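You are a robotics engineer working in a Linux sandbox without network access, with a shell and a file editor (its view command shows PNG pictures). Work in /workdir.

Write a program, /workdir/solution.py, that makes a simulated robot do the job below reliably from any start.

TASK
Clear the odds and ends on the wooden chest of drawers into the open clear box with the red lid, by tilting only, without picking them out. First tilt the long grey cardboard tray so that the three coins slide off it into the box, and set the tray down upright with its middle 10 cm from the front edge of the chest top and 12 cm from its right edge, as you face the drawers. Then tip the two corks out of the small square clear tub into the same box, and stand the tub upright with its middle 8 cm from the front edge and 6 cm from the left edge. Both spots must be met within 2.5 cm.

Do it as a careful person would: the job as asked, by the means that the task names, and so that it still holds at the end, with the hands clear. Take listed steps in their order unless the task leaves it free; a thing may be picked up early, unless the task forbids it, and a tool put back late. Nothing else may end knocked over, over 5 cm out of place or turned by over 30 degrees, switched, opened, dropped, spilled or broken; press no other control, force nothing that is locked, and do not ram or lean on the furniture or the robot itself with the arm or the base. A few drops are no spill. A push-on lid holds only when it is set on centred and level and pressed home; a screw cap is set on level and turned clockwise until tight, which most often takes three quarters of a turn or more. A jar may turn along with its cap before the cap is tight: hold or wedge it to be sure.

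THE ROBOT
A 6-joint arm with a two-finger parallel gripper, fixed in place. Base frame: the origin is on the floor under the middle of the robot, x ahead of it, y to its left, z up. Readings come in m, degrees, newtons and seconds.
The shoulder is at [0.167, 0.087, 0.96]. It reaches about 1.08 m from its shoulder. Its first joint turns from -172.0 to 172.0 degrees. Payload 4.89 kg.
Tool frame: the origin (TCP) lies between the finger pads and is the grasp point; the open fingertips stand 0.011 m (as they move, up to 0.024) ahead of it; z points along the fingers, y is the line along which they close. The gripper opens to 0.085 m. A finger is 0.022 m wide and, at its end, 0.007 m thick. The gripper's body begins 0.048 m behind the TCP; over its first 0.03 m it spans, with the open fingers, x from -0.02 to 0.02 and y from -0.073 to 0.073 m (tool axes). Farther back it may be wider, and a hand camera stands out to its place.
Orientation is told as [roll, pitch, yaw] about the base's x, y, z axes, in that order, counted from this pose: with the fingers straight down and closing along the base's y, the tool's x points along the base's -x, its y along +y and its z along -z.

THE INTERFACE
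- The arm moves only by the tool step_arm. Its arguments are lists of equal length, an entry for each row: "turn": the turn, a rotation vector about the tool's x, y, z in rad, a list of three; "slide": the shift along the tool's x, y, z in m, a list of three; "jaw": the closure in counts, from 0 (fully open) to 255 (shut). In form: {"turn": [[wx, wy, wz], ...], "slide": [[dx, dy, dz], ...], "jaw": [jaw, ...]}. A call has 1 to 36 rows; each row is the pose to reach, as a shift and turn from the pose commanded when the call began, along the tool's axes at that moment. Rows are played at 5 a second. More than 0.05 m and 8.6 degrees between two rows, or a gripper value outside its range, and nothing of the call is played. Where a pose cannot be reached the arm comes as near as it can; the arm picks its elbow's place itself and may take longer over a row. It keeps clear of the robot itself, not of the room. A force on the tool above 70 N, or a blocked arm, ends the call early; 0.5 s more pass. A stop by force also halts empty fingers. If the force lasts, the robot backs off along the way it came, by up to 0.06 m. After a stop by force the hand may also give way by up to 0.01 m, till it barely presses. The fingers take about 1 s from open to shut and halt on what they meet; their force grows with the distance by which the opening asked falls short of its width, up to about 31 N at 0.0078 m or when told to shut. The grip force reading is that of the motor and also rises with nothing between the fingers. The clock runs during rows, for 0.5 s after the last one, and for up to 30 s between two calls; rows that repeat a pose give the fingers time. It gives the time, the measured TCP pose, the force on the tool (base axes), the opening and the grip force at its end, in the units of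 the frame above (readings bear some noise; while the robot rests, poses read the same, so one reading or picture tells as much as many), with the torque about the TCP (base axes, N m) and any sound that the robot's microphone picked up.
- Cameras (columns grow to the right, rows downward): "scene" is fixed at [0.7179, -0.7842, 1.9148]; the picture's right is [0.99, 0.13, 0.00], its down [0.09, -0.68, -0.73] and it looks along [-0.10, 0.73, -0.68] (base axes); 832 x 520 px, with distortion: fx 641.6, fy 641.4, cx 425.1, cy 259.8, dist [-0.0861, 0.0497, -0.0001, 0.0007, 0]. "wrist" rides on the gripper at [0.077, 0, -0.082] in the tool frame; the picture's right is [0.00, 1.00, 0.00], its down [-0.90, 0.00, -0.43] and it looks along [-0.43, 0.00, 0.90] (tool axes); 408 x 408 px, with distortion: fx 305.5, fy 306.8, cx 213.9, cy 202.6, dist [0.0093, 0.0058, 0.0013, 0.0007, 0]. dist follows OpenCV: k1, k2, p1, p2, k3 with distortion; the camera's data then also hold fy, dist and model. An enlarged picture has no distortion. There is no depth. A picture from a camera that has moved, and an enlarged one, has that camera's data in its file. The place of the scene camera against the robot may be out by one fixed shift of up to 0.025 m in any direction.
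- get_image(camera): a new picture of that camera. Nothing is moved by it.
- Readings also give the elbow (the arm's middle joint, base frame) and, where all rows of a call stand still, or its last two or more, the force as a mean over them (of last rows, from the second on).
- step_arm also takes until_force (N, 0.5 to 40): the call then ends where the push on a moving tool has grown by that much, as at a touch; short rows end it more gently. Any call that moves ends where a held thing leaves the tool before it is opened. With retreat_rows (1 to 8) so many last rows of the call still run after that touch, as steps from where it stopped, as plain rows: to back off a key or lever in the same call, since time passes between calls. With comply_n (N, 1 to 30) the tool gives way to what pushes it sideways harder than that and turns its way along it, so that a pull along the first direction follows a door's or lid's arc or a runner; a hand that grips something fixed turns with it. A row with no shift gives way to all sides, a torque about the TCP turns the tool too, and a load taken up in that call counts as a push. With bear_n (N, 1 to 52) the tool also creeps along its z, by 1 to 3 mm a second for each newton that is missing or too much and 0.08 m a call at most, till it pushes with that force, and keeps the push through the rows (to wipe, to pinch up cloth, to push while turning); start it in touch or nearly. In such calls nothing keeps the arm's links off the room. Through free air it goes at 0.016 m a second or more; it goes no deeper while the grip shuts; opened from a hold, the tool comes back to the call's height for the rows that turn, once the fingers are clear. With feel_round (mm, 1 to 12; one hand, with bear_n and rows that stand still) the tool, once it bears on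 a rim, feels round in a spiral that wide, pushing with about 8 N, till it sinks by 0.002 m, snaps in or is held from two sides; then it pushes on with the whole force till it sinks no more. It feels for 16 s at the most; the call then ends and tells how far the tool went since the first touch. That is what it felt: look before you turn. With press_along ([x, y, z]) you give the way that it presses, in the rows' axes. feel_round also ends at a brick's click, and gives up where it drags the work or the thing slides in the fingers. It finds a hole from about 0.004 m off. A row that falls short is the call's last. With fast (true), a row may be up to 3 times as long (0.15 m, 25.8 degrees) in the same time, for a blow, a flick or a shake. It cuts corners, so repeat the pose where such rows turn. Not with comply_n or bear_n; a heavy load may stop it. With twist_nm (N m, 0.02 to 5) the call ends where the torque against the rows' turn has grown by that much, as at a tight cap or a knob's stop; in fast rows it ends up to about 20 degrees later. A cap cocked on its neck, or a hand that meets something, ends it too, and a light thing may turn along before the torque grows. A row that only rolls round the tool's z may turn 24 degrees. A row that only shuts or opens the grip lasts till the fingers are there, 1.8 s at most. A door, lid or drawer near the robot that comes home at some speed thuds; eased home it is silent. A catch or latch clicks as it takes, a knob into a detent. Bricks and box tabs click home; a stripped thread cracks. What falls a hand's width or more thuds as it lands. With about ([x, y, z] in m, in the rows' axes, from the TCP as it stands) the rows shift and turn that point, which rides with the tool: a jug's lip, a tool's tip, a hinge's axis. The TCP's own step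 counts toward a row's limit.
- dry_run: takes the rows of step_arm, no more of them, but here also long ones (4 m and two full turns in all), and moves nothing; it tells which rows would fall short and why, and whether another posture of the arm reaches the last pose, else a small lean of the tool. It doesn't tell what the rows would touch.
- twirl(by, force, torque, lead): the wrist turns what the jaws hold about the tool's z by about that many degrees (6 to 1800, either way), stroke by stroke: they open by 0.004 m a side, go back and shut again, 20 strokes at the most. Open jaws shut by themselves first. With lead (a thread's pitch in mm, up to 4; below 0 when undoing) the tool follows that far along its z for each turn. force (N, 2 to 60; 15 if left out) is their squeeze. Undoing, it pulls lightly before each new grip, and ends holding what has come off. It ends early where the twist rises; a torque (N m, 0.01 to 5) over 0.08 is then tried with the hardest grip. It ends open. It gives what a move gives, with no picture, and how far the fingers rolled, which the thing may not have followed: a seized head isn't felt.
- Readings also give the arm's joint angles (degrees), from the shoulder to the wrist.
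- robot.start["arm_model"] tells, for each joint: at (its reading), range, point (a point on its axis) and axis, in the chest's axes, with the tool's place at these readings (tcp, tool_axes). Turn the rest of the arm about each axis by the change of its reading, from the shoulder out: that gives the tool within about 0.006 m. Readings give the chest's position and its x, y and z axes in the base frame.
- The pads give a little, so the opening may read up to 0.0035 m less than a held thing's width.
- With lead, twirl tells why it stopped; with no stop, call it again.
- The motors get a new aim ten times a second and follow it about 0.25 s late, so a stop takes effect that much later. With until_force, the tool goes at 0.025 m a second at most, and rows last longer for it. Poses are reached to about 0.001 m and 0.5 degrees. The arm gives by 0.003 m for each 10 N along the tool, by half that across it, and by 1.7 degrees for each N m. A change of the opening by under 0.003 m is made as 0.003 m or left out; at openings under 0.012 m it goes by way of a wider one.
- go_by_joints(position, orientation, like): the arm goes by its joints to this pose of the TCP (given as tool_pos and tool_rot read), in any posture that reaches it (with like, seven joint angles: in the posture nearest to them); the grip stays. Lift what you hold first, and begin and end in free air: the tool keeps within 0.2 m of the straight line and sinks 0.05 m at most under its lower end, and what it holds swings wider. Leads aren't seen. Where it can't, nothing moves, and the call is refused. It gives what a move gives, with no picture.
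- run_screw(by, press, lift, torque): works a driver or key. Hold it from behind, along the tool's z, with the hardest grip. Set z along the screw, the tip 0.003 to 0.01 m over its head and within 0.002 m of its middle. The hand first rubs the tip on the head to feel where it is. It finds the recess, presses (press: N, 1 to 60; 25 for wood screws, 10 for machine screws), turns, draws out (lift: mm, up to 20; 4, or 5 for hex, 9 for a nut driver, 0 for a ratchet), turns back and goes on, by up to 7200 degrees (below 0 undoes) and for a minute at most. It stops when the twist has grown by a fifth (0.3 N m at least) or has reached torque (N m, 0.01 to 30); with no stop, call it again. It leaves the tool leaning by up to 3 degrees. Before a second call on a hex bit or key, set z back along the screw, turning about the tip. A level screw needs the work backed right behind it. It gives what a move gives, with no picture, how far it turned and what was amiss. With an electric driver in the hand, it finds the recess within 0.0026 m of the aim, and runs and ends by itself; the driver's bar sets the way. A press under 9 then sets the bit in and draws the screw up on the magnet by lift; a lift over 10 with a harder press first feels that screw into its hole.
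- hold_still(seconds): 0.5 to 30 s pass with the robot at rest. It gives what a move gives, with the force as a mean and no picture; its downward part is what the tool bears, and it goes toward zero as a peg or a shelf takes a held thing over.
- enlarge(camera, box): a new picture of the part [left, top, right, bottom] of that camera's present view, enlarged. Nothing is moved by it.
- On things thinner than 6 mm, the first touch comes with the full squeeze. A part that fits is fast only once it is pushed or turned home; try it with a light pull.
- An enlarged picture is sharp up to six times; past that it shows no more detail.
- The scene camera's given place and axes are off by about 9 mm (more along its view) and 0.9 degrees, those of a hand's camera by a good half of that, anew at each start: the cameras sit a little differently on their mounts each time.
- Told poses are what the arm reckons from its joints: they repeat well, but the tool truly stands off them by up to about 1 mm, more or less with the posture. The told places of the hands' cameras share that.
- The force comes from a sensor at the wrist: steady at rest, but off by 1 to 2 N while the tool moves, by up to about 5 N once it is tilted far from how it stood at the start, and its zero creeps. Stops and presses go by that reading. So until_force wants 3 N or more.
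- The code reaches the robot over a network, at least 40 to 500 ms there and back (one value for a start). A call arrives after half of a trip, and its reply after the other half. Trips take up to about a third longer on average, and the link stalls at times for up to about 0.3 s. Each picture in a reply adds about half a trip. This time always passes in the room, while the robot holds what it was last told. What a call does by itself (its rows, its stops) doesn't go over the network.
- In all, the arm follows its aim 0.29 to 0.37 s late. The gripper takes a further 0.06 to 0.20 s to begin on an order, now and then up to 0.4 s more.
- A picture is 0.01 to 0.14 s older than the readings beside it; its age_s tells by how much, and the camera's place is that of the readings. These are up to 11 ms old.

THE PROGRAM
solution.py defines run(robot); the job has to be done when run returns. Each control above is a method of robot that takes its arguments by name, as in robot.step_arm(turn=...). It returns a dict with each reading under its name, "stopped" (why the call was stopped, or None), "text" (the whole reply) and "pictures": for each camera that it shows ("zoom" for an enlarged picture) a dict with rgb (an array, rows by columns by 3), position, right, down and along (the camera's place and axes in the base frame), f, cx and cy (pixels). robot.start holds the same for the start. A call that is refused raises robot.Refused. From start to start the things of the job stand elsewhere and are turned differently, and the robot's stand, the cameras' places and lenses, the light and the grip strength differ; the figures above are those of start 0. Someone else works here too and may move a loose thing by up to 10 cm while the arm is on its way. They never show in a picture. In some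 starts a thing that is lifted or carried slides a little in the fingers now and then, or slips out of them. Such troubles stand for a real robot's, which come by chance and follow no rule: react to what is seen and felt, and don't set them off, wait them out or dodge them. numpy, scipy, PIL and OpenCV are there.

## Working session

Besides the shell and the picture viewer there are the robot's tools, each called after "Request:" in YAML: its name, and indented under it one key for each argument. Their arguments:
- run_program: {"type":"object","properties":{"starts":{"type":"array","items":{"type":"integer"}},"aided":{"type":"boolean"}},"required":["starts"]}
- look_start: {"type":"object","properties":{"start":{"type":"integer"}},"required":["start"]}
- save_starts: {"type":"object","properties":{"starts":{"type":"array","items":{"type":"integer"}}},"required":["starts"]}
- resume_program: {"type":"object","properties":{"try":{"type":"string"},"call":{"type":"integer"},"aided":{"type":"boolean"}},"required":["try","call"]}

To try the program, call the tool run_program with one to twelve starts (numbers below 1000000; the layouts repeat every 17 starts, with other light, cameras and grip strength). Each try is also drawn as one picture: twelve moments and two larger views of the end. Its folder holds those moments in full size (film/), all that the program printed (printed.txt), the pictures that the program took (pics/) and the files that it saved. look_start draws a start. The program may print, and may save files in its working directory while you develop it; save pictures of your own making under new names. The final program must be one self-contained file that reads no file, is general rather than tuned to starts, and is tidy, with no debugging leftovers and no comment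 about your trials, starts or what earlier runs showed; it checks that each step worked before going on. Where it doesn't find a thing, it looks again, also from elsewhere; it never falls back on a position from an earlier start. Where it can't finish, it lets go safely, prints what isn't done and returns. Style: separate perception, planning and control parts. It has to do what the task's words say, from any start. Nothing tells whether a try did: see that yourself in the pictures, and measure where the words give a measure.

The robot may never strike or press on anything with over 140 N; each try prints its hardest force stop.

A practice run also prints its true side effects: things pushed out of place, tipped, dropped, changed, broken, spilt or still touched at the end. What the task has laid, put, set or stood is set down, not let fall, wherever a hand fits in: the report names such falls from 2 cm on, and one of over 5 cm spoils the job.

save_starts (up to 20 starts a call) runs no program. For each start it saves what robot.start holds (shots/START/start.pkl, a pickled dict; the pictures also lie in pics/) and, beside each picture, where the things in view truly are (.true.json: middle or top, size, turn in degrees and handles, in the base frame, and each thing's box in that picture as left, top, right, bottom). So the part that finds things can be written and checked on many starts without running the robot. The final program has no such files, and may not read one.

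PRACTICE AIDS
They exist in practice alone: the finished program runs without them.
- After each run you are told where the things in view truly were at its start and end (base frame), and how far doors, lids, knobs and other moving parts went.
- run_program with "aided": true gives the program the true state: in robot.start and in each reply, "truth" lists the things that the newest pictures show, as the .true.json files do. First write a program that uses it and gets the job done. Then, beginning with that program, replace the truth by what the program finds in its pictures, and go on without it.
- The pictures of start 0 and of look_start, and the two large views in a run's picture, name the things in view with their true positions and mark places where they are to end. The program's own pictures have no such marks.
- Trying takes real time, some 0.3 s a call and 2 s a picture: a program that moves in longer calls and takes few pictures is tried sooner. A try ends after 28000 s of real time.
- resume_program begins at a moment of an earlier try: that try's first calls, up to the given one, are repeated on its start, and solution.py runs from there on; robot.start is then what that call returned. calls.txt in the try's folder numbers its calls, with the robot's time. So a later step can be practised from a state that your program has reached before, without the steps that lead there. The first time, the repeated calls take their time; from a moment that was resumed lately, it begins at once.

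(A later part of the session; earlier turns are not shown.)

```bash
cd /workdir; sed -n 1,480p solution.py
```

```text
"""Empties a tray of coins and a tub of corks into an open box by tilting them,
and stands each on its spot on the chest of drawers.

Perception matches the outlines of known shapes to the pictures, planning finds motions that are in
reach and clear of the room, and control carries them out and checks each step by sight or touch.

Poses are 4x4 matrices in the robot's base frame; lengths are in metres and angles in radians.
"""
from copy import copy
from dataclasses import dataclass, field
from itertools import cycle, product

import cv2
import numpy as np
from scipy import ndimage, signal
from scipy.spatial.transform import Rotation, Slerp

DEG = np.pi / 180


@dataclass(frozen=True)
class Kind:
    """A container to be emptied. Its frame: origin under its middle, x along its length, z up."""
    name: str
    load: str
    length: float
    width: float
    height: float
    filled_height: float
    corner: float        # radius of its corners
    sides: int           # number of sides over which it can be poured
    opaque: bool
    grip_opening: float  # holds it without crushing it
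    leans: tuple         # the hand's lean from upright in degrees, best first
    from_front: float    # its spot, from the edges of the chest top
    from_side: float
    side: str


TRAY = Kind("tray", "coins", length=0.171, width=0.0658, height=0.022, filled_height=0.022, corner=0.0125,
            sides=2, opaque=True, grip_opening=0.0604, leans=(45, 35, 55, 25),
            from_front=0.10, from_side=0.12, side="right")
TUB = Kind("tub", "corks", length=0.0605, width=0.0605, height=0.03, filled_height=0.044, corner=0.01,
           sides=4, opaque=False, grip_opening=0.052, leans=(55, 45, 35, 25),
           from_front=0.08, from_side=0.06, side="left")
KINDS = (TRAY, TUB)

WALL = 0.003     # thickness of the containers' and the box's walls
SQUEEZE = 0.002  # how much narrower cardboard is in the grip
COIN_RADII = (0.009, 0.0145)

# The box's frame: origin under its middle, x towards the hinge of the lid, z up.
BOX_SIDE, BOX_HEIGHT, BOX_CORNER = 0.152, 0.08, 0.013
LID_HINGE, LID_NEAR, LID_LENGTH, LID_WIDTH, LID_OPEN = 0.075, 0.002, 0.152, 0.149, 115 * DEG

FULLY_OPEN, FINGER_HALF_WIDTH = 0.0852, 0.011
TIP_GRIPPING = 0.019  # how far the fingertips stand ahead of the TCP on a container
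PAD_GIVE = 0.0032     # how much less than the present opening is asked for a gentle hold


class Failed(Exception):
    """A step that cannot be done."""


class Upset(Exception):
    """Something unforeseen, after which the step is begun again from a new look."""


def frame(position=(0, 0, 0), yaw=0.0, pitch=0.0, roll=0.0):
    """The pose that rolls about x, pitches about y, yaws about z and then shifts; takes arrays too."""
    angles = np.stack(np.broadcast_arrays(roll, pitch, yaw), -1).astype(float)
    position = np.asarray(position, float)
    poses = np.zeros(np.broadcast_shapes(angles.shape[:-1], position.shape[:-1]) + (4, 4))
    turns = Rotation.from_euler("xyz", angles.reshape(-1, 3)).as_matrix()
    poses[..., :3, :3] = turns.reshape(angles.shape[:-1] + (3, 3))
    poses[..., :3, 3] = position
    poses[..., 3, 3] = 1
    return poses


def inverse(pose):
    return np.linalg.inv(pose)


def carry(pose, points):
    """The points (n, 3) of a pose's frame in the frame that the pose is told in."""
    return np.asarray(points, float) @ np.swapaxes(pose[..., :3, :3], -1, -2) + pose[..., None, :3, 3]


def heading(pose):
    """The direction of a pose's x axis, seen from above."""
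    return np.arctan2(pose[1, 0], pose[0, 0])


def wrap(angle, period=2 * np.pi):
    return (angle + period / 2) % period - period / 2


def shifted(pose, shift):
    moved = np.array(pose)
    moved[..., :3, 3] += shift
    return moved


def raised(pose, height):
    return shifted(pose, (0, 0, height))


def apart(pose, other, size):
    """How far a thing of this size moves, at most, between two poses."""
    turn = Rotation.from_matrix(pose[:3, :3].T @ other[:3, :3]).magnitude()
    return np.linalg.norm(pose[:3, 3] - other[:3, 3]) + turn * size / 2


def lid_frame(box):
    """The lid's frame: origin mid-hinge, x along the lid towards its free edge."""
    return box @ frame((LID_HINGE, 0, BOX_HEIGHT), pitch=LID_OPEN - np.pi)


@dataclass
class World:
    """What is known of the room. The chest's frame: origin at the front right corner of its top,
    x towards the wall, y to the left."""
    chest: np.ndarray
    width: float
    depth: float
    box: np.ndarray = None
    things: dict = field(default_factory=dict)
    clutter: list = field(default_factory=list)

    @property
    def top(self):
        return self.chest[2, 3]

    def spot(self, kind):
        """Where a container is to stand."""
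        across = kind.from_side if kind.side == "right" else self.width - kind.from_side
        return carry(self.chest, [(kind.from_front, across, 0)])[0]


# ======================================================================================
# Perception: outlines of known shapes are matched to colour edges in the pictures
# ======================================================================================

# The step in each colour channel that counts as a full edge.
CONTRAST = {"yellow": 0.2, "tint": 0.08, "red": 0.5, "light": 0.5, "dark": 0.3}


class View:
    """A picture without distortion, its colour channels, and the pose of its camera."""

    def __init__(self, picture):
        self.focus = np.array([picture["f"], picture.get("fy", picture["f"])])
        self.centre = np.array([picture["cx"], picture["cy"]])
        self.camera = frame(picture["position"])
        axes = np.stack([picture["right"], picture["down"], picture["along"]], 1)
        self.camera[:3, :3] = Rotation.from_matrix(axes).as_matrix()
        rgb = np.asarray(picture["rgb"], np.float32)
        self.seen = np.pad(np.ones(np.subtract(rgb.shape[:2], 6), np.uint8), 3)
        if "dist" in picture:
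            lens = np.array([[self.focus[0], 0, self.centre[0]], [0, self.focus[1], self.centre[1]], [0, 0, 1]])
            rgb, self.seen = (cv2.undistort(image, lens, np.asarray(picture["dist"], float))
                              for image in (rgb, self.seen))
        red, green, blue = np.moveaxis(cv2.GaussianBlur(rgb, (0, 0), 0.7) + 8, 2, 0)
        light = np.log((red + green + blue) / 3)
        yellow = np.log((red + green) / (2 * blue))
        self.channels = {"yellow": yellow, "tint": cv2.GaussianBlur(yellow, (0, 0), 1.0),
                         "red": np.log(red / green), "light": light, "dark": -light}

    def moved(self, offset):
        """The same picture with its camera offset in its own frame."""
        other = copy(self)
        other.camera = self.camera @ offset
        return other

    def without(self, *solids):
        """The same picture with what lies behind these convex sets of points counted as unseen."""
        other = copy(self)
        other.seen = self.seen.copy()
        for points in solids:
            pixels = np.clip(self.project(points), -5000, 5000).astype(np.int32)
            cv2.fillConvexPoly(other.seen, cv2.convexHull(pixels), 0)
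        return other

    def project(self, points):
        local = (points - self.camera[:3, 3]) @ self.camera[:3, :3]
        return local[..., :2] / np.maximum(local[..., 2:], 1e-3) * self.focus + self.centre

    def ray(self, pixel):
        return self.camera[:3, :3] @ np.append((pixel - self.centre) / self.focus, 1)

    def lowest(self, channel, radius):
        """A channel with each pixel replaced by the lowest value around it."""
        if (channel, radius) not in self.channels:
            disc = cv2.getStructuringElement(cv2.MORPH_ELLIPSE, (2 * radius + 1,) * 2)
            self.channels[channel, radius] = cv2.erode(self.channels[channel], disc)
        return self.channels[channel, radius]

    def flat(self, pose, low, high, step):
        """Pixels of a grid on the pose's x-y plane; rows run along x."""
        grid = np.mgrid[low[0]:high[0]:step, low[1]:high[1]:step]
        points = np.stack([grid[0], grid[1], 0 * grid[0]], -1)
        return self.project(points @ pose[:3, :3].T + pose[:3, 3])


def read(image, pixels, order=0):
    """An image's values at pixels (..., 2); zero outside it."""
    return ndimage.map_coordinates(image, [pixels[..., 1], pixels[..., 0]], order=order)


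@dataclass
class Edges:
    """Points on a model's edges. The channel rises across them in the direction `across`.
    A point with `facing` 1 or -1 is an outline only where `across` points to or from the camera."""
    channel: str
    points: np.ndarray
    along: np.ndarray
    across: np.ndarray
    facing: np.ndarray

    @staticmethod
    def lines(channel, *lines):
        """From lines given as (start, end, across, number of points)."""
        rows = [(start + share * np.subtract(end, start), np.subtract(end, start), across)
                for start, end, across, count in lines for share in (np.arange(count) + 0.5) / count]
        points, along, across = np.array(rows, float).transpose(1, 0, 2)
        return Edges(channel, points, along, across, np.zeros(len(points)))

    @staticmethod
    def ring(channel, length, width, corner, z, spacing, inward=False):
        """From a rectangle with round corners."""
        inner, rows = np.array([length / 2 - corner, width / 2 - corner, 0]), []
        for quarter in range(4):
            out, on = np.rint(frame(yaw=quarter * np.pi / 2)[:3, :2].T)
            count = max(5, int(2 * abs(on @ inner) / spacing))
            rows += [(inner * (out + share * on), out) for share in np.linspace(-1, 1, count)]
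            rows += [(inner * (out + on), np.cos(turn) * out + np.sin(turn) * on) for turn in (30 * DEG, 60 * DEG)]
        centres, outward = np.array(rows).transpose(1, 0, 2)
        return Edges(channel, centres + corner * outward + (0, 0, z), np.cross((0, 0, 1), outward),
                     -outward if inward else outward, np.zeros(len(rows)))

    @staticmethod
    def silhouette(channel, length, width, corner, height, taper, spacing):
        """The outline of an upright block as it is seen from above; its foot stands in by `taper`."""
        rim = Edges.ring(channel, length, width, corner, height, spacing)
        foot = rim.points - taper * rim.across - (0, 0, height)
        return Edges(channel, np.vstack([foot, rim.points]), np.tile(rim.along, (2, 1)),
                     np.tile(rim.across - (0, 0, taper / height), (2, 1)), np.repeat([1, -1], len(foot)))

    def place(self, view, poses):
        """For the model at these poses: the points' pixels, their normals, and which are on the outline."""
        turn = np.swapaxes(poses[..., :3, :3], -1, -2)
        points, across = carry(poses, self.points), self.across @ turn
        pixels = view.project(points)
        along = view.project(points + 1e-3 * self.along @ turn) - pixels
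        normals = along[..., ::-1] * (1, -1) / (np.linalg.norm(along, axis=-1, keepdims=True) + 1e-12)
        normals *= np.sign(np.sum((view.project(points + 1e-3 * across) - pixels) * normals, -1, keepdims=True))
        return pixels, normals, self.facing * np.sum(across * (view.camera[:3, 3] - points), -1) >= 0


def agreement(view, poses, model, tolerance):
    """For each pose, the share of the model's outline that has its edge within the tolerance."""
    distance = np.linalg.norm(poses[:, :3, 3].mean(0) - view.camera[:3, 3])
    radius = max(1, round(tolerance * view.focus[0] / max(distance, 0.1)))
    found = count = 0
    for edges in model:
        pixels, normals, shown = edges.place(view, poses)
        beside = pixels + (2 * radius + 1.5) * normals
        image = view.lowest(edges.channel, radius)
        rise = np.clip((read(image, beside) - read(image, pixels)) / CONTRAST[edges.channel], -0.5, 1)
        found += np.sum(rise * shown * read(view.seen, pixels) * read(view.seen, beside), -1)
        count += shown.sum(-1)
    return found / count


def search(views, model, pose_for, low, high, steps, tolerance):
    """The parameters between low and high whose pose agrees best with the views: a grid,
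    then finer grids round its best points."""
    steps = np.array(steps, float)
    grid = np.array(list(product(*(np.arange(a, b + step / 2, step) for a, b, step in zip(low, high, steps)))))
    around = np.array(list(product((-1, 0, 1), repeat=len(steps))))
    for _ in range(3):
        scores = np.concatenate([sum(agreement(view, pose_for(part), model, tolerance) for view in views)
                                 for part in np.array_split(grid, len(grid) // 4000 + 1)])
        best = grid[np.argsort(-scores)[:40]]
        steps, tolerance = steps / 2, tolerance / 2
        grid = np.unique((best[:, None] + around * steps).reshape(-1, len(steps)).round(6), axis=0)
    return best[0]


def nearest_edges(view, pose, edges, reach):
    """For each outline point: its pixel, its normal, the offset along that to the picture's edge,
    and that edge's strength (0 to 1; NaN where the point isn't seen)."""
    pixels, normals, shown = edges.place(view, pose)
    offsets = np.arange(-reach - 1, reach + 1.1, 0.5)
    line = pixels[:, None] + offsets[:, None] * normals[:, None]
    profile = read(view.channels[edges.channel], line, 1)
    slope, offsets = (profile[:, 2:] - profile[:, :-2]), offsets[1:-1]
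    peak = np.argmax((slope * np.exp(-(offsets / reach) ** 2))[:, 1:-1], 1) + 1
    before, top, after = (slope[np.arange(len(peak)), peak + step] for step in (-1, 0, 1))
    offset = offsets[peak] + np.clip(0.25 * (after - before) / np.maximum(2 * top - before - after, 1e-6), -1, 1)
    strength = np.clip(top / (0.3 * CONTRAST[edges.channel]), 0, 1)
    return pixels, normals, offset, np.where(shown & read(view.seen, line).all(1), strength, np.nan)


def snap(scene_for, start, spread, reaches=(5, 4, 3, 2, 2)):
    """Refines parameters so that the outlines lie on the pictures' edges. scene_for(parameters) lists
    (view, pose, model); spread tells how far each parameter may be off."""
    start, spread = np.array(start, float), np.array(spread, float)

    def parts(values):
        return [(view, pose, edges) for view, pose, model in scene_for(values) for edges in model]

    def pixels_for(values):
        return np.vstack([view.project(carry(pose, edges.points)) for view, pose, edges in parts(values)])

    change = np.zeros(len(start))
    for reach in reaches:
        values = start + change * spread
        pixels, normals, offsets, strengths = map(
            np.concatenate, zip(*(nearest_edges(*part, reach) for part in parts(values))))
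        slopes = np.stack([np.sum((pixels_for(values + 0.01 * row) - pixels) * normals, 1) / 0.01
                           for row in np.diag(spread)], 1)
        step = np.zeros(len(start))
        for _ in range(5):
            weights = np.nan_to_num(strengths) ** 2 / (1 + ((offsets - slopes @ step) / (0.3 * reach)) ** 2) ** 2
            step = np.linalg.solve(slopes.T * weights @ slopes + np.eye(len(start)),
                                   slopes.T * weights @ offsets - change)
        change += step
    return start + change * spread


def support(view, pose, model):
    """(share of the outline that is in sight, share of that which lies on an edge)."""
    _, _, offsets, strengths = map(np.concatenate, zip(*(nearest_edges(view, pose, edges, 3.5) for edges in model)))
    in_sight = np.isfinite(strengths)
    total = sum(edges.place(view, pose)[2].sum() for edges in model)
    return in_sight.sum() / total, np.sum((strengths > 0.45) & (abs(offsets) < 2.4)) / max(in_sight.sum(), 1)


def corners(low, high):
    """The eight corners of a block."""
    return np.array(list(product(*zip(low, high))), float)


def offset_frame(values):
    """The pose for (x, y, z, roll, pitch, yaw)."""
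    return frame(values[:3], values[5], values[4], values[3])


def finger_model():
    """The edges of the fully open finger pads as the hand's camera sees them, in the tool frame."""
    lines = []
    for y in (-FULLY_OPEN / 2, FULLY_OPEN / 2):
        lines += [((-0.0097, y, 0.004), (-0.0097, y, -0.024), (-1, 0, 0), 14),
                  ((-0.005, y, 0.0086), (0.007, y, 0.0086), (0, 0, 1), 12),
                  ((0.0135, y, -0.001), (0.0135, y, -0.028), (1, 0, 0), 14)]
    return [Edges.lines("light", *lines)]


def finger_solids(tool, opening):
    """Blocks that hold all of the hand that its camera sees."""
    half = opening / 2
    tip = np.interp(opening, (0, 0.06, FULLY_OPEN), (0.024, 0.019, 0.01))
    blocks = [corners((-0.011, half - 0.001, -0.03), (0.012, half + 0.009, tip)),
              corners((-0.014, half, -0.06), (0.008, half + 0.019, tip - 0.012)),
              corners((-0.02, half - 0.006, -0.06), (0.02, 0.075, tip - 0.037)),
              corners((-0.02, 0, -0.06), (0.022, 0.075, -0.046))]
    return [carry(tool, block * (1, side, 1)) for block in blocks for side in (-1, 1)]


def container_model(kind, close, squeeze=0.0):
    """A container's outline and a clear one's floor; from close by, also the inner edge of the rim."""
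    length, width = kind.length, kind.width - squeeze

    def outline(channel):
        return Edges.silhouette(channel, length, width, kind.corner, kind.height, 0.002, 0.008)

    def ring(channel, inset, z, inward=False):
        return Edges.ring(channel, length - 2 * inset, width - 2 * inset, kind.corner - inset, z, 0.008, inward)

    if kind.opaque:
        return [outline("yellow"), ring("dark", WALL, kind.height, True)] if close else [outline("yellow")]
    if close:
        return [outline("yellow"), ring("tint", WALL, kind.height, True), ring("tint", WALL + 0.001, 0.008)]
    return [outline("tint"), ring("yellow", WALL, 0.004)]


def held_model(kind):
    """The close model against any background, with the rim also as a bright edge."""
    squeeze = SQUEEZE if kind.opaque else 0.0
    model = container_model(kind, True, squeeze)
    model[0].channel = "tint"
    return model + [Edges.ring("dark", kind.length, kind.width - squeeze, kind.corner, kind.height, 0.008)]


def container_solid(kind, pose, margin=0.0):
    """The block that holds a container and its load."""
    half = np.array([kind.length, kind.width]) / 2 + margin
    return carry(pose, corners((*-half, 0), (*half, kind.filled_height + margin)))


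def lid_model():
    """The outline of the open lid's inner face in the box's frame, without its tab."""
    half, near, far = LID_WIDTH / 2, LID_NEAR, LID_LENGTH
    lines = [((near, -half + 0.01, 0), (near, half - 0.01, 0), (1, 0, 0), 12)]
    for side in (-1, 1):
        lines += [((near + 0.01, side * half, 0), (far - 0.01, side * half, 0), (0, -side, 0), 12),
                  ((far, side * 0.032, 0), (far, side * (half - 0.005), 0), (-1, 0, 0), 6)]
    edges, lid = Edges.lines("red", *lines), lid_frame(np.eye(4))
    return [Edges("red", carry(lid, edges.points), edges.along @ lid[:3, :3].T,
                  edges.across @ lid[:3, :3].T, edges.facing)]


def box_model():
    """The lid's outline and both edges of the box's rim."""
    return lid_model() + [Edges.ring("tint", BOX_SIDE - 2 * inset, BOX_SIDE - 2 * inset, BOX_CORNER - inset,
                                     BOX_HEIGHT, 0.012, inward=inset > 0) for inset in (0, WALL)]


def box_solids(box, margin=0.0):
    """The blocks that hold the box and its lid."""
    half = BOX_SIDE / 2 + margin
    return [carry(box, corners((-half, -half, 0), (half, half, BOX_HEIGHT))),
            carry(lid_frame(box), corners((0, -half, -0.004), (LID_LENGTH + 0.012 + margin, half, 0.004)))]


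def chest_model(depth, width):
    """The front, left, back and right edge of the top."""
    ends = np.array([(0, 0, 0), (0, width, 0), (depth, width, 0), (depth, 0, 0)])
    return [Edges.lines("yellow", (start, end, np.cross(end - start, (0, 0, 1)) / np.linalg.norm(end - start), 40))
            for start, end in zip(ends, np.roll(ends, -1, 0))]


def calibrate_on_fingers(view, tool):
    """The camera's offset from its told pose, as far as the open fingers in its picture tell it."""
    model, span = finger_model(), np.array([0.014, 0.014, 0.02])
    shift = search([view], model, lambda shifts: frame(-shifts @ view.camera[:3, :3].T) @ tool,
                   -span, span, (0.002, 0.002, 0.004), 0.0016)
    return snap(lambda values: [(view.moved(offset_frame(values)), tool, model)],
                (*shift, 0, 0, 0), (0.002, 0.002, 0.004) + (0.5 * DEG,) * 3)


def find_lid(view):
    """The box's pose from its red lid alone, at any height, or None."""
    bright_red = (view.channels["red"] > 0.85) & (view.channels["light"] > np.median(view.channels["light"]) - 1.1)
    labels, count = ndimage.label(ndimage.binary_opening(bright_red & (view.seen > 0), iterations=2))
    areas = ndimage.sum(bright_red, labels, np.arange(1, count + 1))
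    model, found = lid_model(), []
    middle = carry(lid_frame(np.eye(4)), [(LID_LENGTH / 2, 0, 0)])[0]
    for index in np.argsort(-areas)[:3]:
        if areas[index] < 300:
            break
        pixels = np.argwhere(labels == index + 1)[:, ::-1]
        size = max(cv2.minAreaRect(pixels.astype(np.float32))[1])
        distance = 1.1 * view.focus[0] * LID_LENGTH / size
        ray = view.ray(pixels.mean(0))

        def pose_for(values):
            places = view.camera[:3, 3] + values[..., 2:3] * ray + values[..., :2] @ view.camera[:3, :2].T
            return frame(places, values[..., 3]) @ frame(-middle)

        low, high = (-0.03, -0.03, 0.7 * distance, 0), (0.03, 0.03, 1.3 * distance, 350 * DEG)
        rough = search([view], model, pose_for, low, high, (0.015, 0.015, 0.1 * distance, 10 * DEG), 0.012)
        box = pose_for(snap(lambda values: [(view, pose_for(values), model)], rough, (0.01, 0.01, 0.05, 0.1)))
        in_sight, on_edge = support(view, box, model)
        if in_sight > 0.55 and on_edge > 0.6:
            found.append((in_sight * on_edge, box))
    return max(found, key=lambda option: option[0])[1] if found else None


def rough_chest(views, box, robot_base):
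    """(x, y, heading, depth, width) of the wooden top that the box stands on: the four lines round
    the box across which the pictures lose most yellow."""
    step, cells = 0.005, 120
    away = box[:2, 3] - robot_base[:2]
    options = []
    for yaw in np.arctan2(away[1], away[0]) + np.arange(-45, 45, 1.5) * DEG:
        plane, rises = frame(box[:3, 3], yaw), np.zeros((2, 2 * cells))
        for view in views:
```

```bash
cd /workdir; sed -n 480,930p solution.py
```

```text
        for view in views:
            pixels = view.flat(plane, (-cells * step,) * 2, ((cells - 0.5) * step,) * 2, step)
            yellow = np.where(read(view.seen, pixels), read(view.channels["yellow"], pixels), np.nan)
            for axis, image in enumerate((yellow, yellow.T)):
                rises[axis, 1:-1] += np.nansum(np.clip((image[2:] - image[:-2]) / CONTRAST["yellow"], -1, 1), 1)
        low, high = rises[:, :cells].argmax(1) - cells, rises[:, cells:].argmin(1)
        corner = carry(plane, [(*low * step, 0)])[0]
        options.append((rises[:, :cells].max(1).sum() - rises[:, cells:].min(1).sum(),
                        (corner[0], corner[1], yaw, *(high - low) * step)))
    return max(options)[1]


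def measure_chest(views, tools, robot_base):
    """Fits the chest's top, the box and the camera's offset to views from above, which are given with
    the camera as told. Returns (World, offset), or None if the lid or the top's edges aren't found."""
    if not views:
        return None
    offset = np.median([calibrate_on_fingers(view, tool) for view, tool in zip(views, tools)], axis=0)
    boxes = (find_lid(view.moved(offset_frame(offset))) for view in views[::-1])
    box = next((box for box in boxes if box is not None), None)
    if box is None:
        return None
    clear = [view.moved(offset_frame(offset)).without(*finger_solids(tool, FULLY_OPEN), *box_solids(box, 0.004))
             for view, tool in zip(views, tools)]
    rough = rough_chest(clear, box, robot_base)
    fingers, lid, undo = finger_model(), lid_model(), inverse(offset_frame(offset))

    def scene_for(values):
        moved = offset_frame(values)
        top, x, y, yaw, depth, width, box_x, box_y, box_yaw = values[6:]
        scene = [(view.moved(undo @ moved), frame((x, y, top), yaw), chest_model(depth, width)) for view in clear]
        scene += [(view.moved(moved), tool, fingers) for view, tool in zip(views, tools)]
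        return scene + [(view.moved(moved), frame((box_x, box_y, top), box_yaw), lid) for view in views]

    values = snap(scene_for, (*offset, box[2, 3], *rough, box[0, 3], box[1, 3], heading(box)),
                  (0.003,) * 3 + (0.6 * DEG,) * 3 + (0.02, 0.02, 0.02, 0.05, 0.02, 0.02, 0.01, 0.01, 0.05),
                  (7, 5, 4, 3, 2, 2))
    on_edge = np.any([[nearest_edges(view, pose, edges, 2)[3] > 0.45 for edges in model]
                      for view, pose, model in scene_for(values)[:len(views)]], axis=0)
    if on_edge.mean(1)[[0, 1, 3]].min() < 0.35:
        return None
    top, x, y, yaw, depth, width, box_x, box_y, box_yaw = values[6:]
    return World(frame((x, y, top), yaw), width, depth, frame((box_x, box_y, top), box_yaw)), values[:6]


def standing(world, values):
    """Poses on the chest top for (x, y, heading) in the chest's frame."""
    values = np.asarray(values)
    return world.chest @ frame(values * (1, 1, 0), values[..., 2])


def on_chest(world, pose):
    """A pose as (x, y, heading) in the chest's frame."""
    local = inverse(world.chest) @ pose
    return np.array([local[0, 3], local[1, 3], heading(local)])


def locate(views, world, model, low, high, size, lift=1e-4):
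    """The pose on the chest top, between low and high (x, y, heading), that fits a model best.
    `lift` is how far the top's height may be off."""
    rough = search(views, model, lambda values: standing(world, values), low, high, (0.012, 0.012, 0.03 / size), 0.009)

    def pose_for(values):
        return raised(standing(world, values[:3]), values[3])

    return pose_for(snap(lambda values: [(view, pose_for(values), model) for view in views],
                         (*rough, 0), (0.01, 0.01, 0.1, lift)))


def matches(views, pose, model, least_in_sight):
    """Whether some view shows enough of the model's outline, lying on edges."""
    return any(in_sight > least_in_sight and on_edge > 0.55
               for in_sight, on_edge in (support(view, pose, model) for view in views))


def find_box(views, world):
    """The box anywhere near where it was, from its lid in views from high above; None if it isn't seen."""
    was, span = on_chest(world, world.box), np.array([0.132, 0.132, 0.8])
    box = locate(views, world, lid_model(), was - span, was + span, 2 * BOX_SIDE)
    return box if matches(views, box, lid_model(), 0.5) else None


def recheck_box(view, world):
    """The box's pose after a close view: the known pose unless it is in sight and another fits better.
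    None if the view speaks against the known pose and shows no other."""
    model, was = box_model(), on_chest(world, world.box)

    def fit(span):
        pose = locate([view], world, model, was - span, was + span, 2 * BOX_SIDE, 0.002)
        return (standing(world, on_chest(world, pose)), *support(view, pose, model))

    _, in_sight, on_edge = fit(0)
    if in_sight < 0.12:
        return world.box
    other, other_in_sight, other_on_edge = fit((0.108, 0.108, 0.5))
    fits_better = other_in_sight > 0.33 and other_on_edge > max(0.55, on_edge + 0.1)
    if fits_better and apart(other, world.box, BOX_SIDE) > 0.008:
        return other
    return world.box if on_edge > (0.4 if in_sight > 0.3 else 0.25) else None


def find_clutter(views, world):
    """Other things on the chest, dark and without the colour of wood, as (pose, size)."""
    step, height = 0.003, 0.035
    plane, dark = raised(world.chest, height / 2), False
    for view in views:
        view = view.without(*box_solids(world.box, 0.002))
        pixels = view.flat(plane, (0, 0), (world.depth, world.width), step)
        seen = read(view.seen, pixels) > 0
        light, yellow = (read(view.channels[name], pixels) for name in ("light", "yellow"))
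        dark = dark | seen & (light < np.median(light[seen]) - 0.7) & (yellow < np.median(yellow[seen]) - 0.15)
    labels, count = ndimage.label(ndimage.binary_opening(ndimage.binary_closing(dark), iterations=4))
    clutter = []
    for label in range(1, count + 1):
        middle, size, turn = cv2.minAreaRect(np.argwhere(labels == label).astype(np.float32))
        clutter.append((world.chest @ frame((*np.multiply(middle, step), 0), turn * DEG),
                        (*np.multiply(size, step), height)))
    return clutter


def find_container(views, world, kind, near=None, lift=1e-4):
    """A container that stands on the chest, anywhere or close to the pose `near`; None if it isn't seen."""
    hiding = box_solids(world.box, 0.002)
    hiding += [container_solid(other, pose, 0.002) for other, pose in world.things.items() if other is not kind]
    if near is None:
        hiding += [carry(pose, corners((-x / 2, -y / 2, 0), (x / 2, y / 2, z))) for pose, (x, y, z) in world.clutter]
        low, high = (0.01, 0.01, 0), (world.depth, world.width, 2 * np.pi / kind.sides)
    else:
        low, high = (on_chest(world, near) + sign * np.array([0.024, 0.024, 0.3]) for sign in (-1, 1))
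    views, model = [view.without(*hiding) for view in views], container_model(kind, near is not None)
    pose = locate(views, world, model, low, high, kind.length, lift)
    return pose if matches(views, pose, model, 0.45) else None


def find_in_hand(view, tool, kind, was):
    """A held container's pose in the tool frame, where it may have slid and turned between the
    pads since it `was` there. None if it isn't seen."""
    model = held_model(kind)

    def slid(values):
        return frame(values[..., :3], pitch=values[..., 3]) @ was

    def refined(rough):
        return offset_frame(snap(lambda values: [(view, tool @ offset_frame(values) @ rough, model)],
                                 np.zeros(6), (0.003, 0.001, 0.003, 1 * DEG, 3 * DEG, 1 * DEG))) @ rough

    span = np.array([0.021, 0.002, 0.021, 0.54])
    best = search([view], model, lambda values: tool @ slid(values), -span, span, (0.003, 0.002, 0.003, 0.06), 0.002)
    near, far = refined(was), refined(slid(best))
    near_on_edge, far_on_edge = (support(view, tool @ pose, model)[1] for pose in (near, far))
    if far_on_edge > max(0.5, near_on_edge + 0.05):
        return far
    return near if near_on_edge > 0.5 else None


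def roundness(image, seen, radius):
    """For each pixel, how fully the image's edges run along a circle round it (1 at best)."""
    down, right = np.gradient(cv2.GaussianBlur(image, (0, 0), 1.5))
    slope = right + 1j * down
    bearing = slope ** 2 / (abs(slope) ** 2 + 0.02 ** 2) * ndimage.binary_erosion(seen, iterations=3)
    steps = np.arange(-radius - 2, radius + 3)
    spokes = steps + 1j * steps[:, None]
    ring = abs(abs(spokes) - radius) < 1.2
    return signal.fftconvolve(bearing, ring * np.exp(-2j * np.angle(spokes)), "same").real / ring.sum()


def holds_load(view, kind, pose):
    """Whether a coin or a cork shows in a container: as a patch that is much yellower than its
    floor or, on an opaque floor, as a circle of a coin's size."""
    step = 0.0005
    half = np.array([kind.length, kind.width]) / 2 - 2 * WALL
    pixels = view.flat(pose @ frame((0, 0, 0.005 if kind.opaque else kind.height)), -half, half, step)
    seen = read(view.seen, pixels) > 0
    yellow, light = (read(view.channels[name], pixels, 1) for name in ("yellow", "light"))
    patch = ndimage.grey_erosion((yellow - np.percentile(yellow[seen], 15)) * seen, (17, 17)).max()
    if not kind.opaque:
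        return patch > 0.3
    radii = np.rint(np.arange(*COIN_RADII, 2 * step) / step)
    return patch > 0.7 or any(roundness(light, seen, radius).max() > 0.58 for radius in radii)

# ======================================================================================
# Planning: grips, pours, set-downs and routes that are in reach and clear of the room
# ======================================================================================

TIP_GAP = 0.003                 # between the fingertips and the chest top
GRIP_BACK = 0.008               # of the TCP from a container's middle, so that the pads bear on the middle
HOVER, CLEAR_OF_RIM = 0.07, 0.035
ROOM = 0.018                    # clearance wanted round arm, hand and load
LEAST_REACH = 0.002             # reach that has to be left over
POUR_TILT = 135 * DEG
LIP_BACK = 0.02                 # of the pouring lip from the point that the load is to land on
SAG, SAG_TURN = 0.006, 7 * DEG  # how far a load may slide and droop in the fingers between two looks
WALL_UNIT_DEPTH, WALL_UNIT_ABOVE, CORD_DEPTH = 0.13, 0.42, 0.06

# The hand as balls in the tool frame: x, y, z, radius.
FINGER_BALLS = np.array([(0, side * 0.044, z, 0.011) for side in (-1, 1) for z in (0.006, -0.008, -0.022)])
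HAND_BALLS = np.array(
    [(0, side * 0.056, z, 0.018) for side in (-1, 1) for z in (-0.042, -0.06, -0.078)]
    + [(0, y, z, 0.02) for y in (-0.025, 0, 0.025) for z in (-0.068, -0.092)]
    + [(0, 0, z, 0.04) for z in (-0.12, -0.145, -0.17, -0.2)]
    + [(-0.043, y, z, 0.016) for y in (-0.008, 0.008) for z in (-0.093, -0.112)]
    + [(0.08, 0, -0.103, 0.022), (0.052, 0, -0.118, 0.012), (0, 0, -0.242, 0.05), (0, 0, -0.27, 0.048)])


def between(start, end, step=0.015, turn_step=5 * DEG, spin=0):
    """Poses from start to end on a straight line. The tool's x swings round the vertical by the
    short way, plus `spin` whole turns, while its lean changes evenly."""
    def split(pose):
        yaw = np.arctan2(pose[0, 1], -pose[1, 1])
        return yaw, frame(yaw=-yaw)[:3, :3] @ pose[:3, :3]

    (yaw, first), (last_yaw, last) = split(start), split(end)
    swing = wrap(last_yaw - yaw) + 2 * np.pi * spin
    lean = Rotation.from_matrix(last @ first.T).as_rotvec()
    shift = end[:3, 3] - start[:3, 3]
    count = max(np.linalg.norm(shift) / step, np.hypot(swing, np.linalg.norm(lean)) / turn_step)
    share = np.linspace(0, 1, int(count) + 2)
    poses = frame(start[:3, 3] + share[:, None] * shift, yaw + share * swing)
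    poses[:, :3, :3] = poses[:, :3, :3] @ Rotation.from_rotvec(share[:, None] * lean).as_matrix() @ first
    return poses


def through(*poses):
    """Poses on straight lines from each of these to the next."""
    return np.concatenate([between(a, b) for a, b in zip(poses, poses[1:])])


class Arm:
    """The arm's kinematics in its working posture: elbow up, wrist not flipped."""

    def __init__(self, start):
        model = start["arm_model"]
        points, axes = np.array(model["point"]), np.array(model["axis"])
        self.base = np.array(start["chest position"]) + points[0]
        self.upper, self.fore = (np.linalg.norm(np.cross(points[j] - points[i], axes[1]))
                                 for i, j in ((1, 3), (3, 4)))
        self.offset = (points[5] - points[0]) @ axes[1]
        self.wrist = abs((points[6] - points[5]) @ axes[5])
        self.hand = (np.array(model["tcp"]) - points[5]) @ axes[6]
        self.roll_limit = model["range"][6][1] * DEG

    def solve(self, poses):
        """For tool poses: the reach to spare (below 0 where the posture won't do), the last joint's
        angle, and the balls of wrist and forearm."""
        along = poses[:, :3, 2]
        centre = poses[:, :3, 3] - self.hand * along
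        flat = centre[:, :2] - self.base[:2]
        pan = np.arctan2(flat[:, 1], flat[:, 0]) - np.arcsin(
            np.minimum(self.offset / np.linalg.norm(flat, axis=1), 1))
        left = np.stack([-np.sin(pan), np.cos(pan), 0 * pan], 1)
        link = np.cross(along, left)
        bend = np.linalg.norm(link, axis=1)
        link /= np.maximum(bend, 1e-9)[:, None]
        corner = centre - self.wrist * link
        tip = corner - self.offset * left
        span = np.linalg.norm(tip - self.base, axis=1)
        roll = np.arctan2(np.sum(poses[:, :3, 1] * link, 1), -np.sum(poses[:, :3, 0] * link, 1))
        usable = (bend > np.sin(20 * DEG)) & (abs(roll) < self.roll_limit - 4 * DEG)
        spare = np.where(usable, self.upper + self.fore - span, -1.0)
        line = (tip - self.base) / span[:, None]
        ahead = (span ** 2 + self.upper ** 2 - self.fore ** 2) / (2 * span)
        rise = np.sqrt(np.maximum(self.upper ** 2 - ahead ** 2, 0))
        elbow = self.base + ahead[:, None] * line + rise[:, None] * np.cross(line, left)
        balls = [(centre + corner) / 2, corner, corner - 0.03 * link, (corner + tip) / 2, tip]
        balls += [tip + share * (elbow - tip) for share in (0.15, 0.3, 0.5)]
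        return spare, roll, np.stack(balls, 1)


class Obstacles:
    """The room as blocks, without the container `but`: the chest, the wall, the unit and the cord
    on the wall, and what stands on the chest."""

    def __init__(self, world, but=None):
        blocks = []

        def add(pose, low, high):
            low, high = np.array(low, float), np.array(high, float)
            blocks.append((inverse(pose @ frame((low + high) / 2)), (high - low) / 2))

        add(world.chest, (-0.005, 0, -1), (world.depth, world.width, 0))
        add(world.chest, (world.depth, -1, -1), (world.depth + 1, 2, 2))
        add(world.chest, (world.depth - WALL_UNIT_DEPTH, 0.1, WALL_UNIT_ABOVE), (world.depth, world.width, 1))
        add(world.chest, (world.depth - CORD_DEPTH, 0.4 * world.width, 0), (world.depth, 0.75 * world.width, 1))
        if world.box is not None:
            half = BOX_SIDE / 2
            for quarter in range(4):
                add(world.box @ frame(yaw=quarter * np.pi / 2), (half - 0.004, -half, 0), (half, half, BOX_HEIGHT))
            add(lid_frame(world.box), (0, -half, -0.006), (LID_LENGTH + 0.012, half, 0.004))
        standing_things = list(world.clutter)
        for kind, pose in world.things.items():
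            if kind is not but:
                standing_things.append((pose, (kind.length, kind.width, kind.filled_height)))
        for pose, (x, y, z) in standing_things:
            add(pose, (-x / 2, -y / 2, 0), (x / 2, y / 2, z))
        self.frames = np.array([block[0] for block in blocks], np.float32)
        self.halves = np.array([block[1] for block in blocks], np.float32)

    def gap(self, centres, radii, with_chest=True):
        """The least gap to any block for each set of balls (poses, balls, 3)."""
        first = 0 if with_chest else 1
        frames, halves = self.frames[first:], self.halves[first:]
        local = centres.astype(np.float32) @ frames[:, :3, :3].reshape(-1, 3).T + frames[:, :3, 3].ravel()
        beyond = np.maximum(abs(local) - halves.ravel(), 0).reshape(*centres.shape[:2], -1, 3)
        return (np.sqrt(np.einsum("pbki,pbki->pbk", beyond, beyond).min(2)) - radii).min(1)


@dataclass
class Hold:
    """A container in the fingers: its pose in the tool frame, with its x towards the pouring lip."""
    kind: Kind
    pose: np.ndarray

    @staticmethod
    def leaning(kind, lean):
        """The hold across the width, the hand leaning away from the lip with its camera uppermost."""
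        height = TIP_GAP + TIP_GRIPPING * np.cos(lean) + FINGER_HALF_WIDTH * np.sin(lean)
        return Hold(kind, inverse(frame((-GRIP_BACK, 0, height), pitch=-lean, roll=np.pi)))

    def tool_for(self, container):
        """The tool's pose for a pose of the container."""
        return container @ inverse(self.pose)

    def balls(self):
        """The container's walls as balls in the tool frame: (centres, radius)."""
        kind, radius = self.kind, self.kind.height / 2
        xs, ys = (np.linspace(radius - size / 2, size / 2 - radius, int(size / radius))
                  for size in (kind.length, kind.width))
        rim = [(x, y, radius) for x in xs for y in ys if x in xs[[0, -1]] or y in ys[[0, -1]]]
        return carry(self.pose, rim), 1.2 * radius


@dataclass
class Pour:
    """Tool poses from level to fully tilted."""
    poses: np.ndarray
    cost: float


class Planner:
    """Plans motions for an arm in a world."""

    def __init__(self, arm, world):
        self.arm, self.world = arm, world

    def gaps(self, poses, obstacles, hold=None, sagging=False):
        """Clearance of arm, hand and load at each pose. Fingers and load may come down on the chest.
        A sagging load is also taken as having slid down in the fingers, most at its ends."""
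        gaps = [obstacles.gap(self.arm.solve(poses)[2], 0.052),
                obstacles.gap(carry(poses, HAND_BALLS[:, :3]), HAND_BALLS[:, 3]),
                obstacles.gap(carry(poses, FINGER_BALLS[:, :3]), FINGER_BALLS[:, 3], with_chest=False)]
        if hold:
            centres, radius = hold.balls()
            load = carry(poses, centres)
            gaps.append(obstacles.gap(load, radius, with_chest=False))
            if sagging:
                load[..., 2] -= SAG + SAG_TURN * np.linalg.norm(load[..., :2] - poses[:, None, :2, 3], axis=-1)
                gaps.append(obstacles.gap(load, radius, with_chest=False))
        return np.minimum.reduce(gaps)

    def spare_reach(self, poses):
        """The least reach left over along a motion; below 0 where the arm cannot follow it."""
        spare, roll, _ = self.arm.solve(poses)
        return -1.0 if np.any(abs(np.diff(roll)) > np.pi) else spare.min()

    def strain(self, poses, obstacles, hold=None):
        """How tight a motion is in reach and clearance; infinite where it cannot be made."""
        spare = self.spare_reach(poses)
        if spare < LEAST_REACH:
            return np.inf
        gap = self.gaps(poses, obstacles, hold).min()
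        if gap < 0.002:
            return np.inf
        return max(0.015 - spare, 0) / 0.015 + (max(ROOM - gap, 0) / 0.008) ** 2

    def inward(self, place):
        """The level direction from a place to the robot."""
        way = (self.arm.base - place) * (1, 1, 0)
        return way / np.linalg.norm(way)

    def descent(self, tool):
        """The way down to a tool pose: upright near the end, and from nearer the robot if reach is short."""
        for pull in (0, 0.015, 0.03, 0.045):
            hover = shifted(raised(tool, HOVER), pull * self.inward(tool[:3, 3]))
            if self.spare_reach(hover[None]) > 0.008:
                break
        return through(hover, raised(tool, CLEAR_OF_RIM), tool)

    def lookout(self, eye, target, mount, liked_heading):
        """A tool pose in easy reach that has the hand's camera at `eye` looking at `target`, with the
        top of its picture towards the liked heading if the arm allows. None if there is none."""
        along = (target - eye) / np.linalg.norm(target - eye)
        for turn in sorted(np.arange(-180, 180, 5) * DEG, key=abs):
            right = np.cross(along, (np.cos(liked_heading + turn), np.sin(liked_heading + turn), 0.5))
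            right /= np.linalg.norm(right)
            camera = frame(eye)
            camera[:3, :3] = np.stack([right, np.cross(along, right), along], 1)
            tool = camera @ inverse(mount)
            spare, roll, _ = self.arm.solve(tool[None])
            if spare[0] > 0.015 and abs(roll[0]) < self.arm.roll_limit - 7 * DEG:
                return tool
        return None

    def route(self, start, end, hold=None):
        """The shortest and lowest of some paths from start to end, straight or by way of points higher up,
        nearer the front and farther from the box. A load stays over the chest if it can. None if all are blocked."""
        obstacles, chest = Obstacles(self.world, hold.kind if hold else None), self.world.chest
        ends = np.array([start, end])
        spare = min(0.004, self.arm.solve(ends)[0].min() - 0.002)
        room = min(ROOM, self.gaps(ends, obstacles, hold, True).min() - 0.002)

        def free(path):
            return self.spare_reach(path) >= spare and self.gaps(path, obstacles, hold, True).min() >= room

        def vias(pose):
            ups = {0, *(ends[:, 2, 3].max() - pose[2, 3] + up for up in (0, 0.02, 0.05, 0.1, 0.18))}
            aside = 0.05 * np.sign((pose[:3, 3] - self.world.box[:3, 3]) @ chest[:3, 1])
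            shifts = np.array(list(product((0, -0.03, -0.07, -0.12, -0.2), (0, aside), ups))) @ chest[:3, :3].T
            return [via for via in frame(shifts) @ pose if free(between(pose, via))]

        options = []
        for leave, arrive in product(vias(start), vias(end)):
            places = np.array([start, leave, arrive, end])[:, :3, 3]
            cost = np.linalg.norm(np.diff(places, axis=0), axis=1).sum() + 0.5 * places[:, 2].sum()
            if hold and ((places[1:3] - chest[:3, 3]) @ chest[:3, 0]).min() < 0.04:
                cost += 0.5
            options += [(cost + 0.3 * abs(spin), leave, arrive, spin) for spin in (0, -1, 1)]
        for _, leave, arrive, spin in sorted(options, key=lambda option: option[0]):
            crossing = between(leave, arrive, spin=spin)
            if free(crossing):
                return np.concatenate([between(start, leave), crossing, between(arrive, end)])
        return None

    def pour(self, hold, start):
        """A way to tilt the held container over the box's middle or, failing that, nearer the robot; or None."""
        middle = self.world.box[:3, 3]
        return self.pour_over(middle, hold, start) or self.pour_over(middle + 0.025 * self.inward(middle), hold, start)

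    def pour_over(self, aim, hold, start):
        """The best way to tilt the held container over a point of the box's floor, with the lip as low
        as is safe. The container may swing round the vertical while the tilt is still small."""
        kind = hold.kind
        obstacles = Obstacles(self.world, kind)
        tilts = np.arange(0, POUR_TILT + 0.01, 7.5 * DEG)
        swung = np.clip((tilts - 15 * DEG) / (70 * DEG), 0, 1)
        to_tool = frame((-kind.length / 2, 0, -kind.height)) @ inverse(hold.pose)
        heights = BOX_HEIGHT + np.arange(-0.025, 0.1, 0.01)
        floor = BOX_HEIGHT + np.interp(tilts, (30 * DEG, 85 * DEG), (kind.height + 0.015, -0.03))

        def poses_at(yaws, lip_heights):
            lips = aim + np.stack([-LIP_BACK * np.cos(yaws), -LIP_BACK * np.sin(yaws), lip_heights], 1)
            return frame(lips, yaws, tilts) @ to_tool
```

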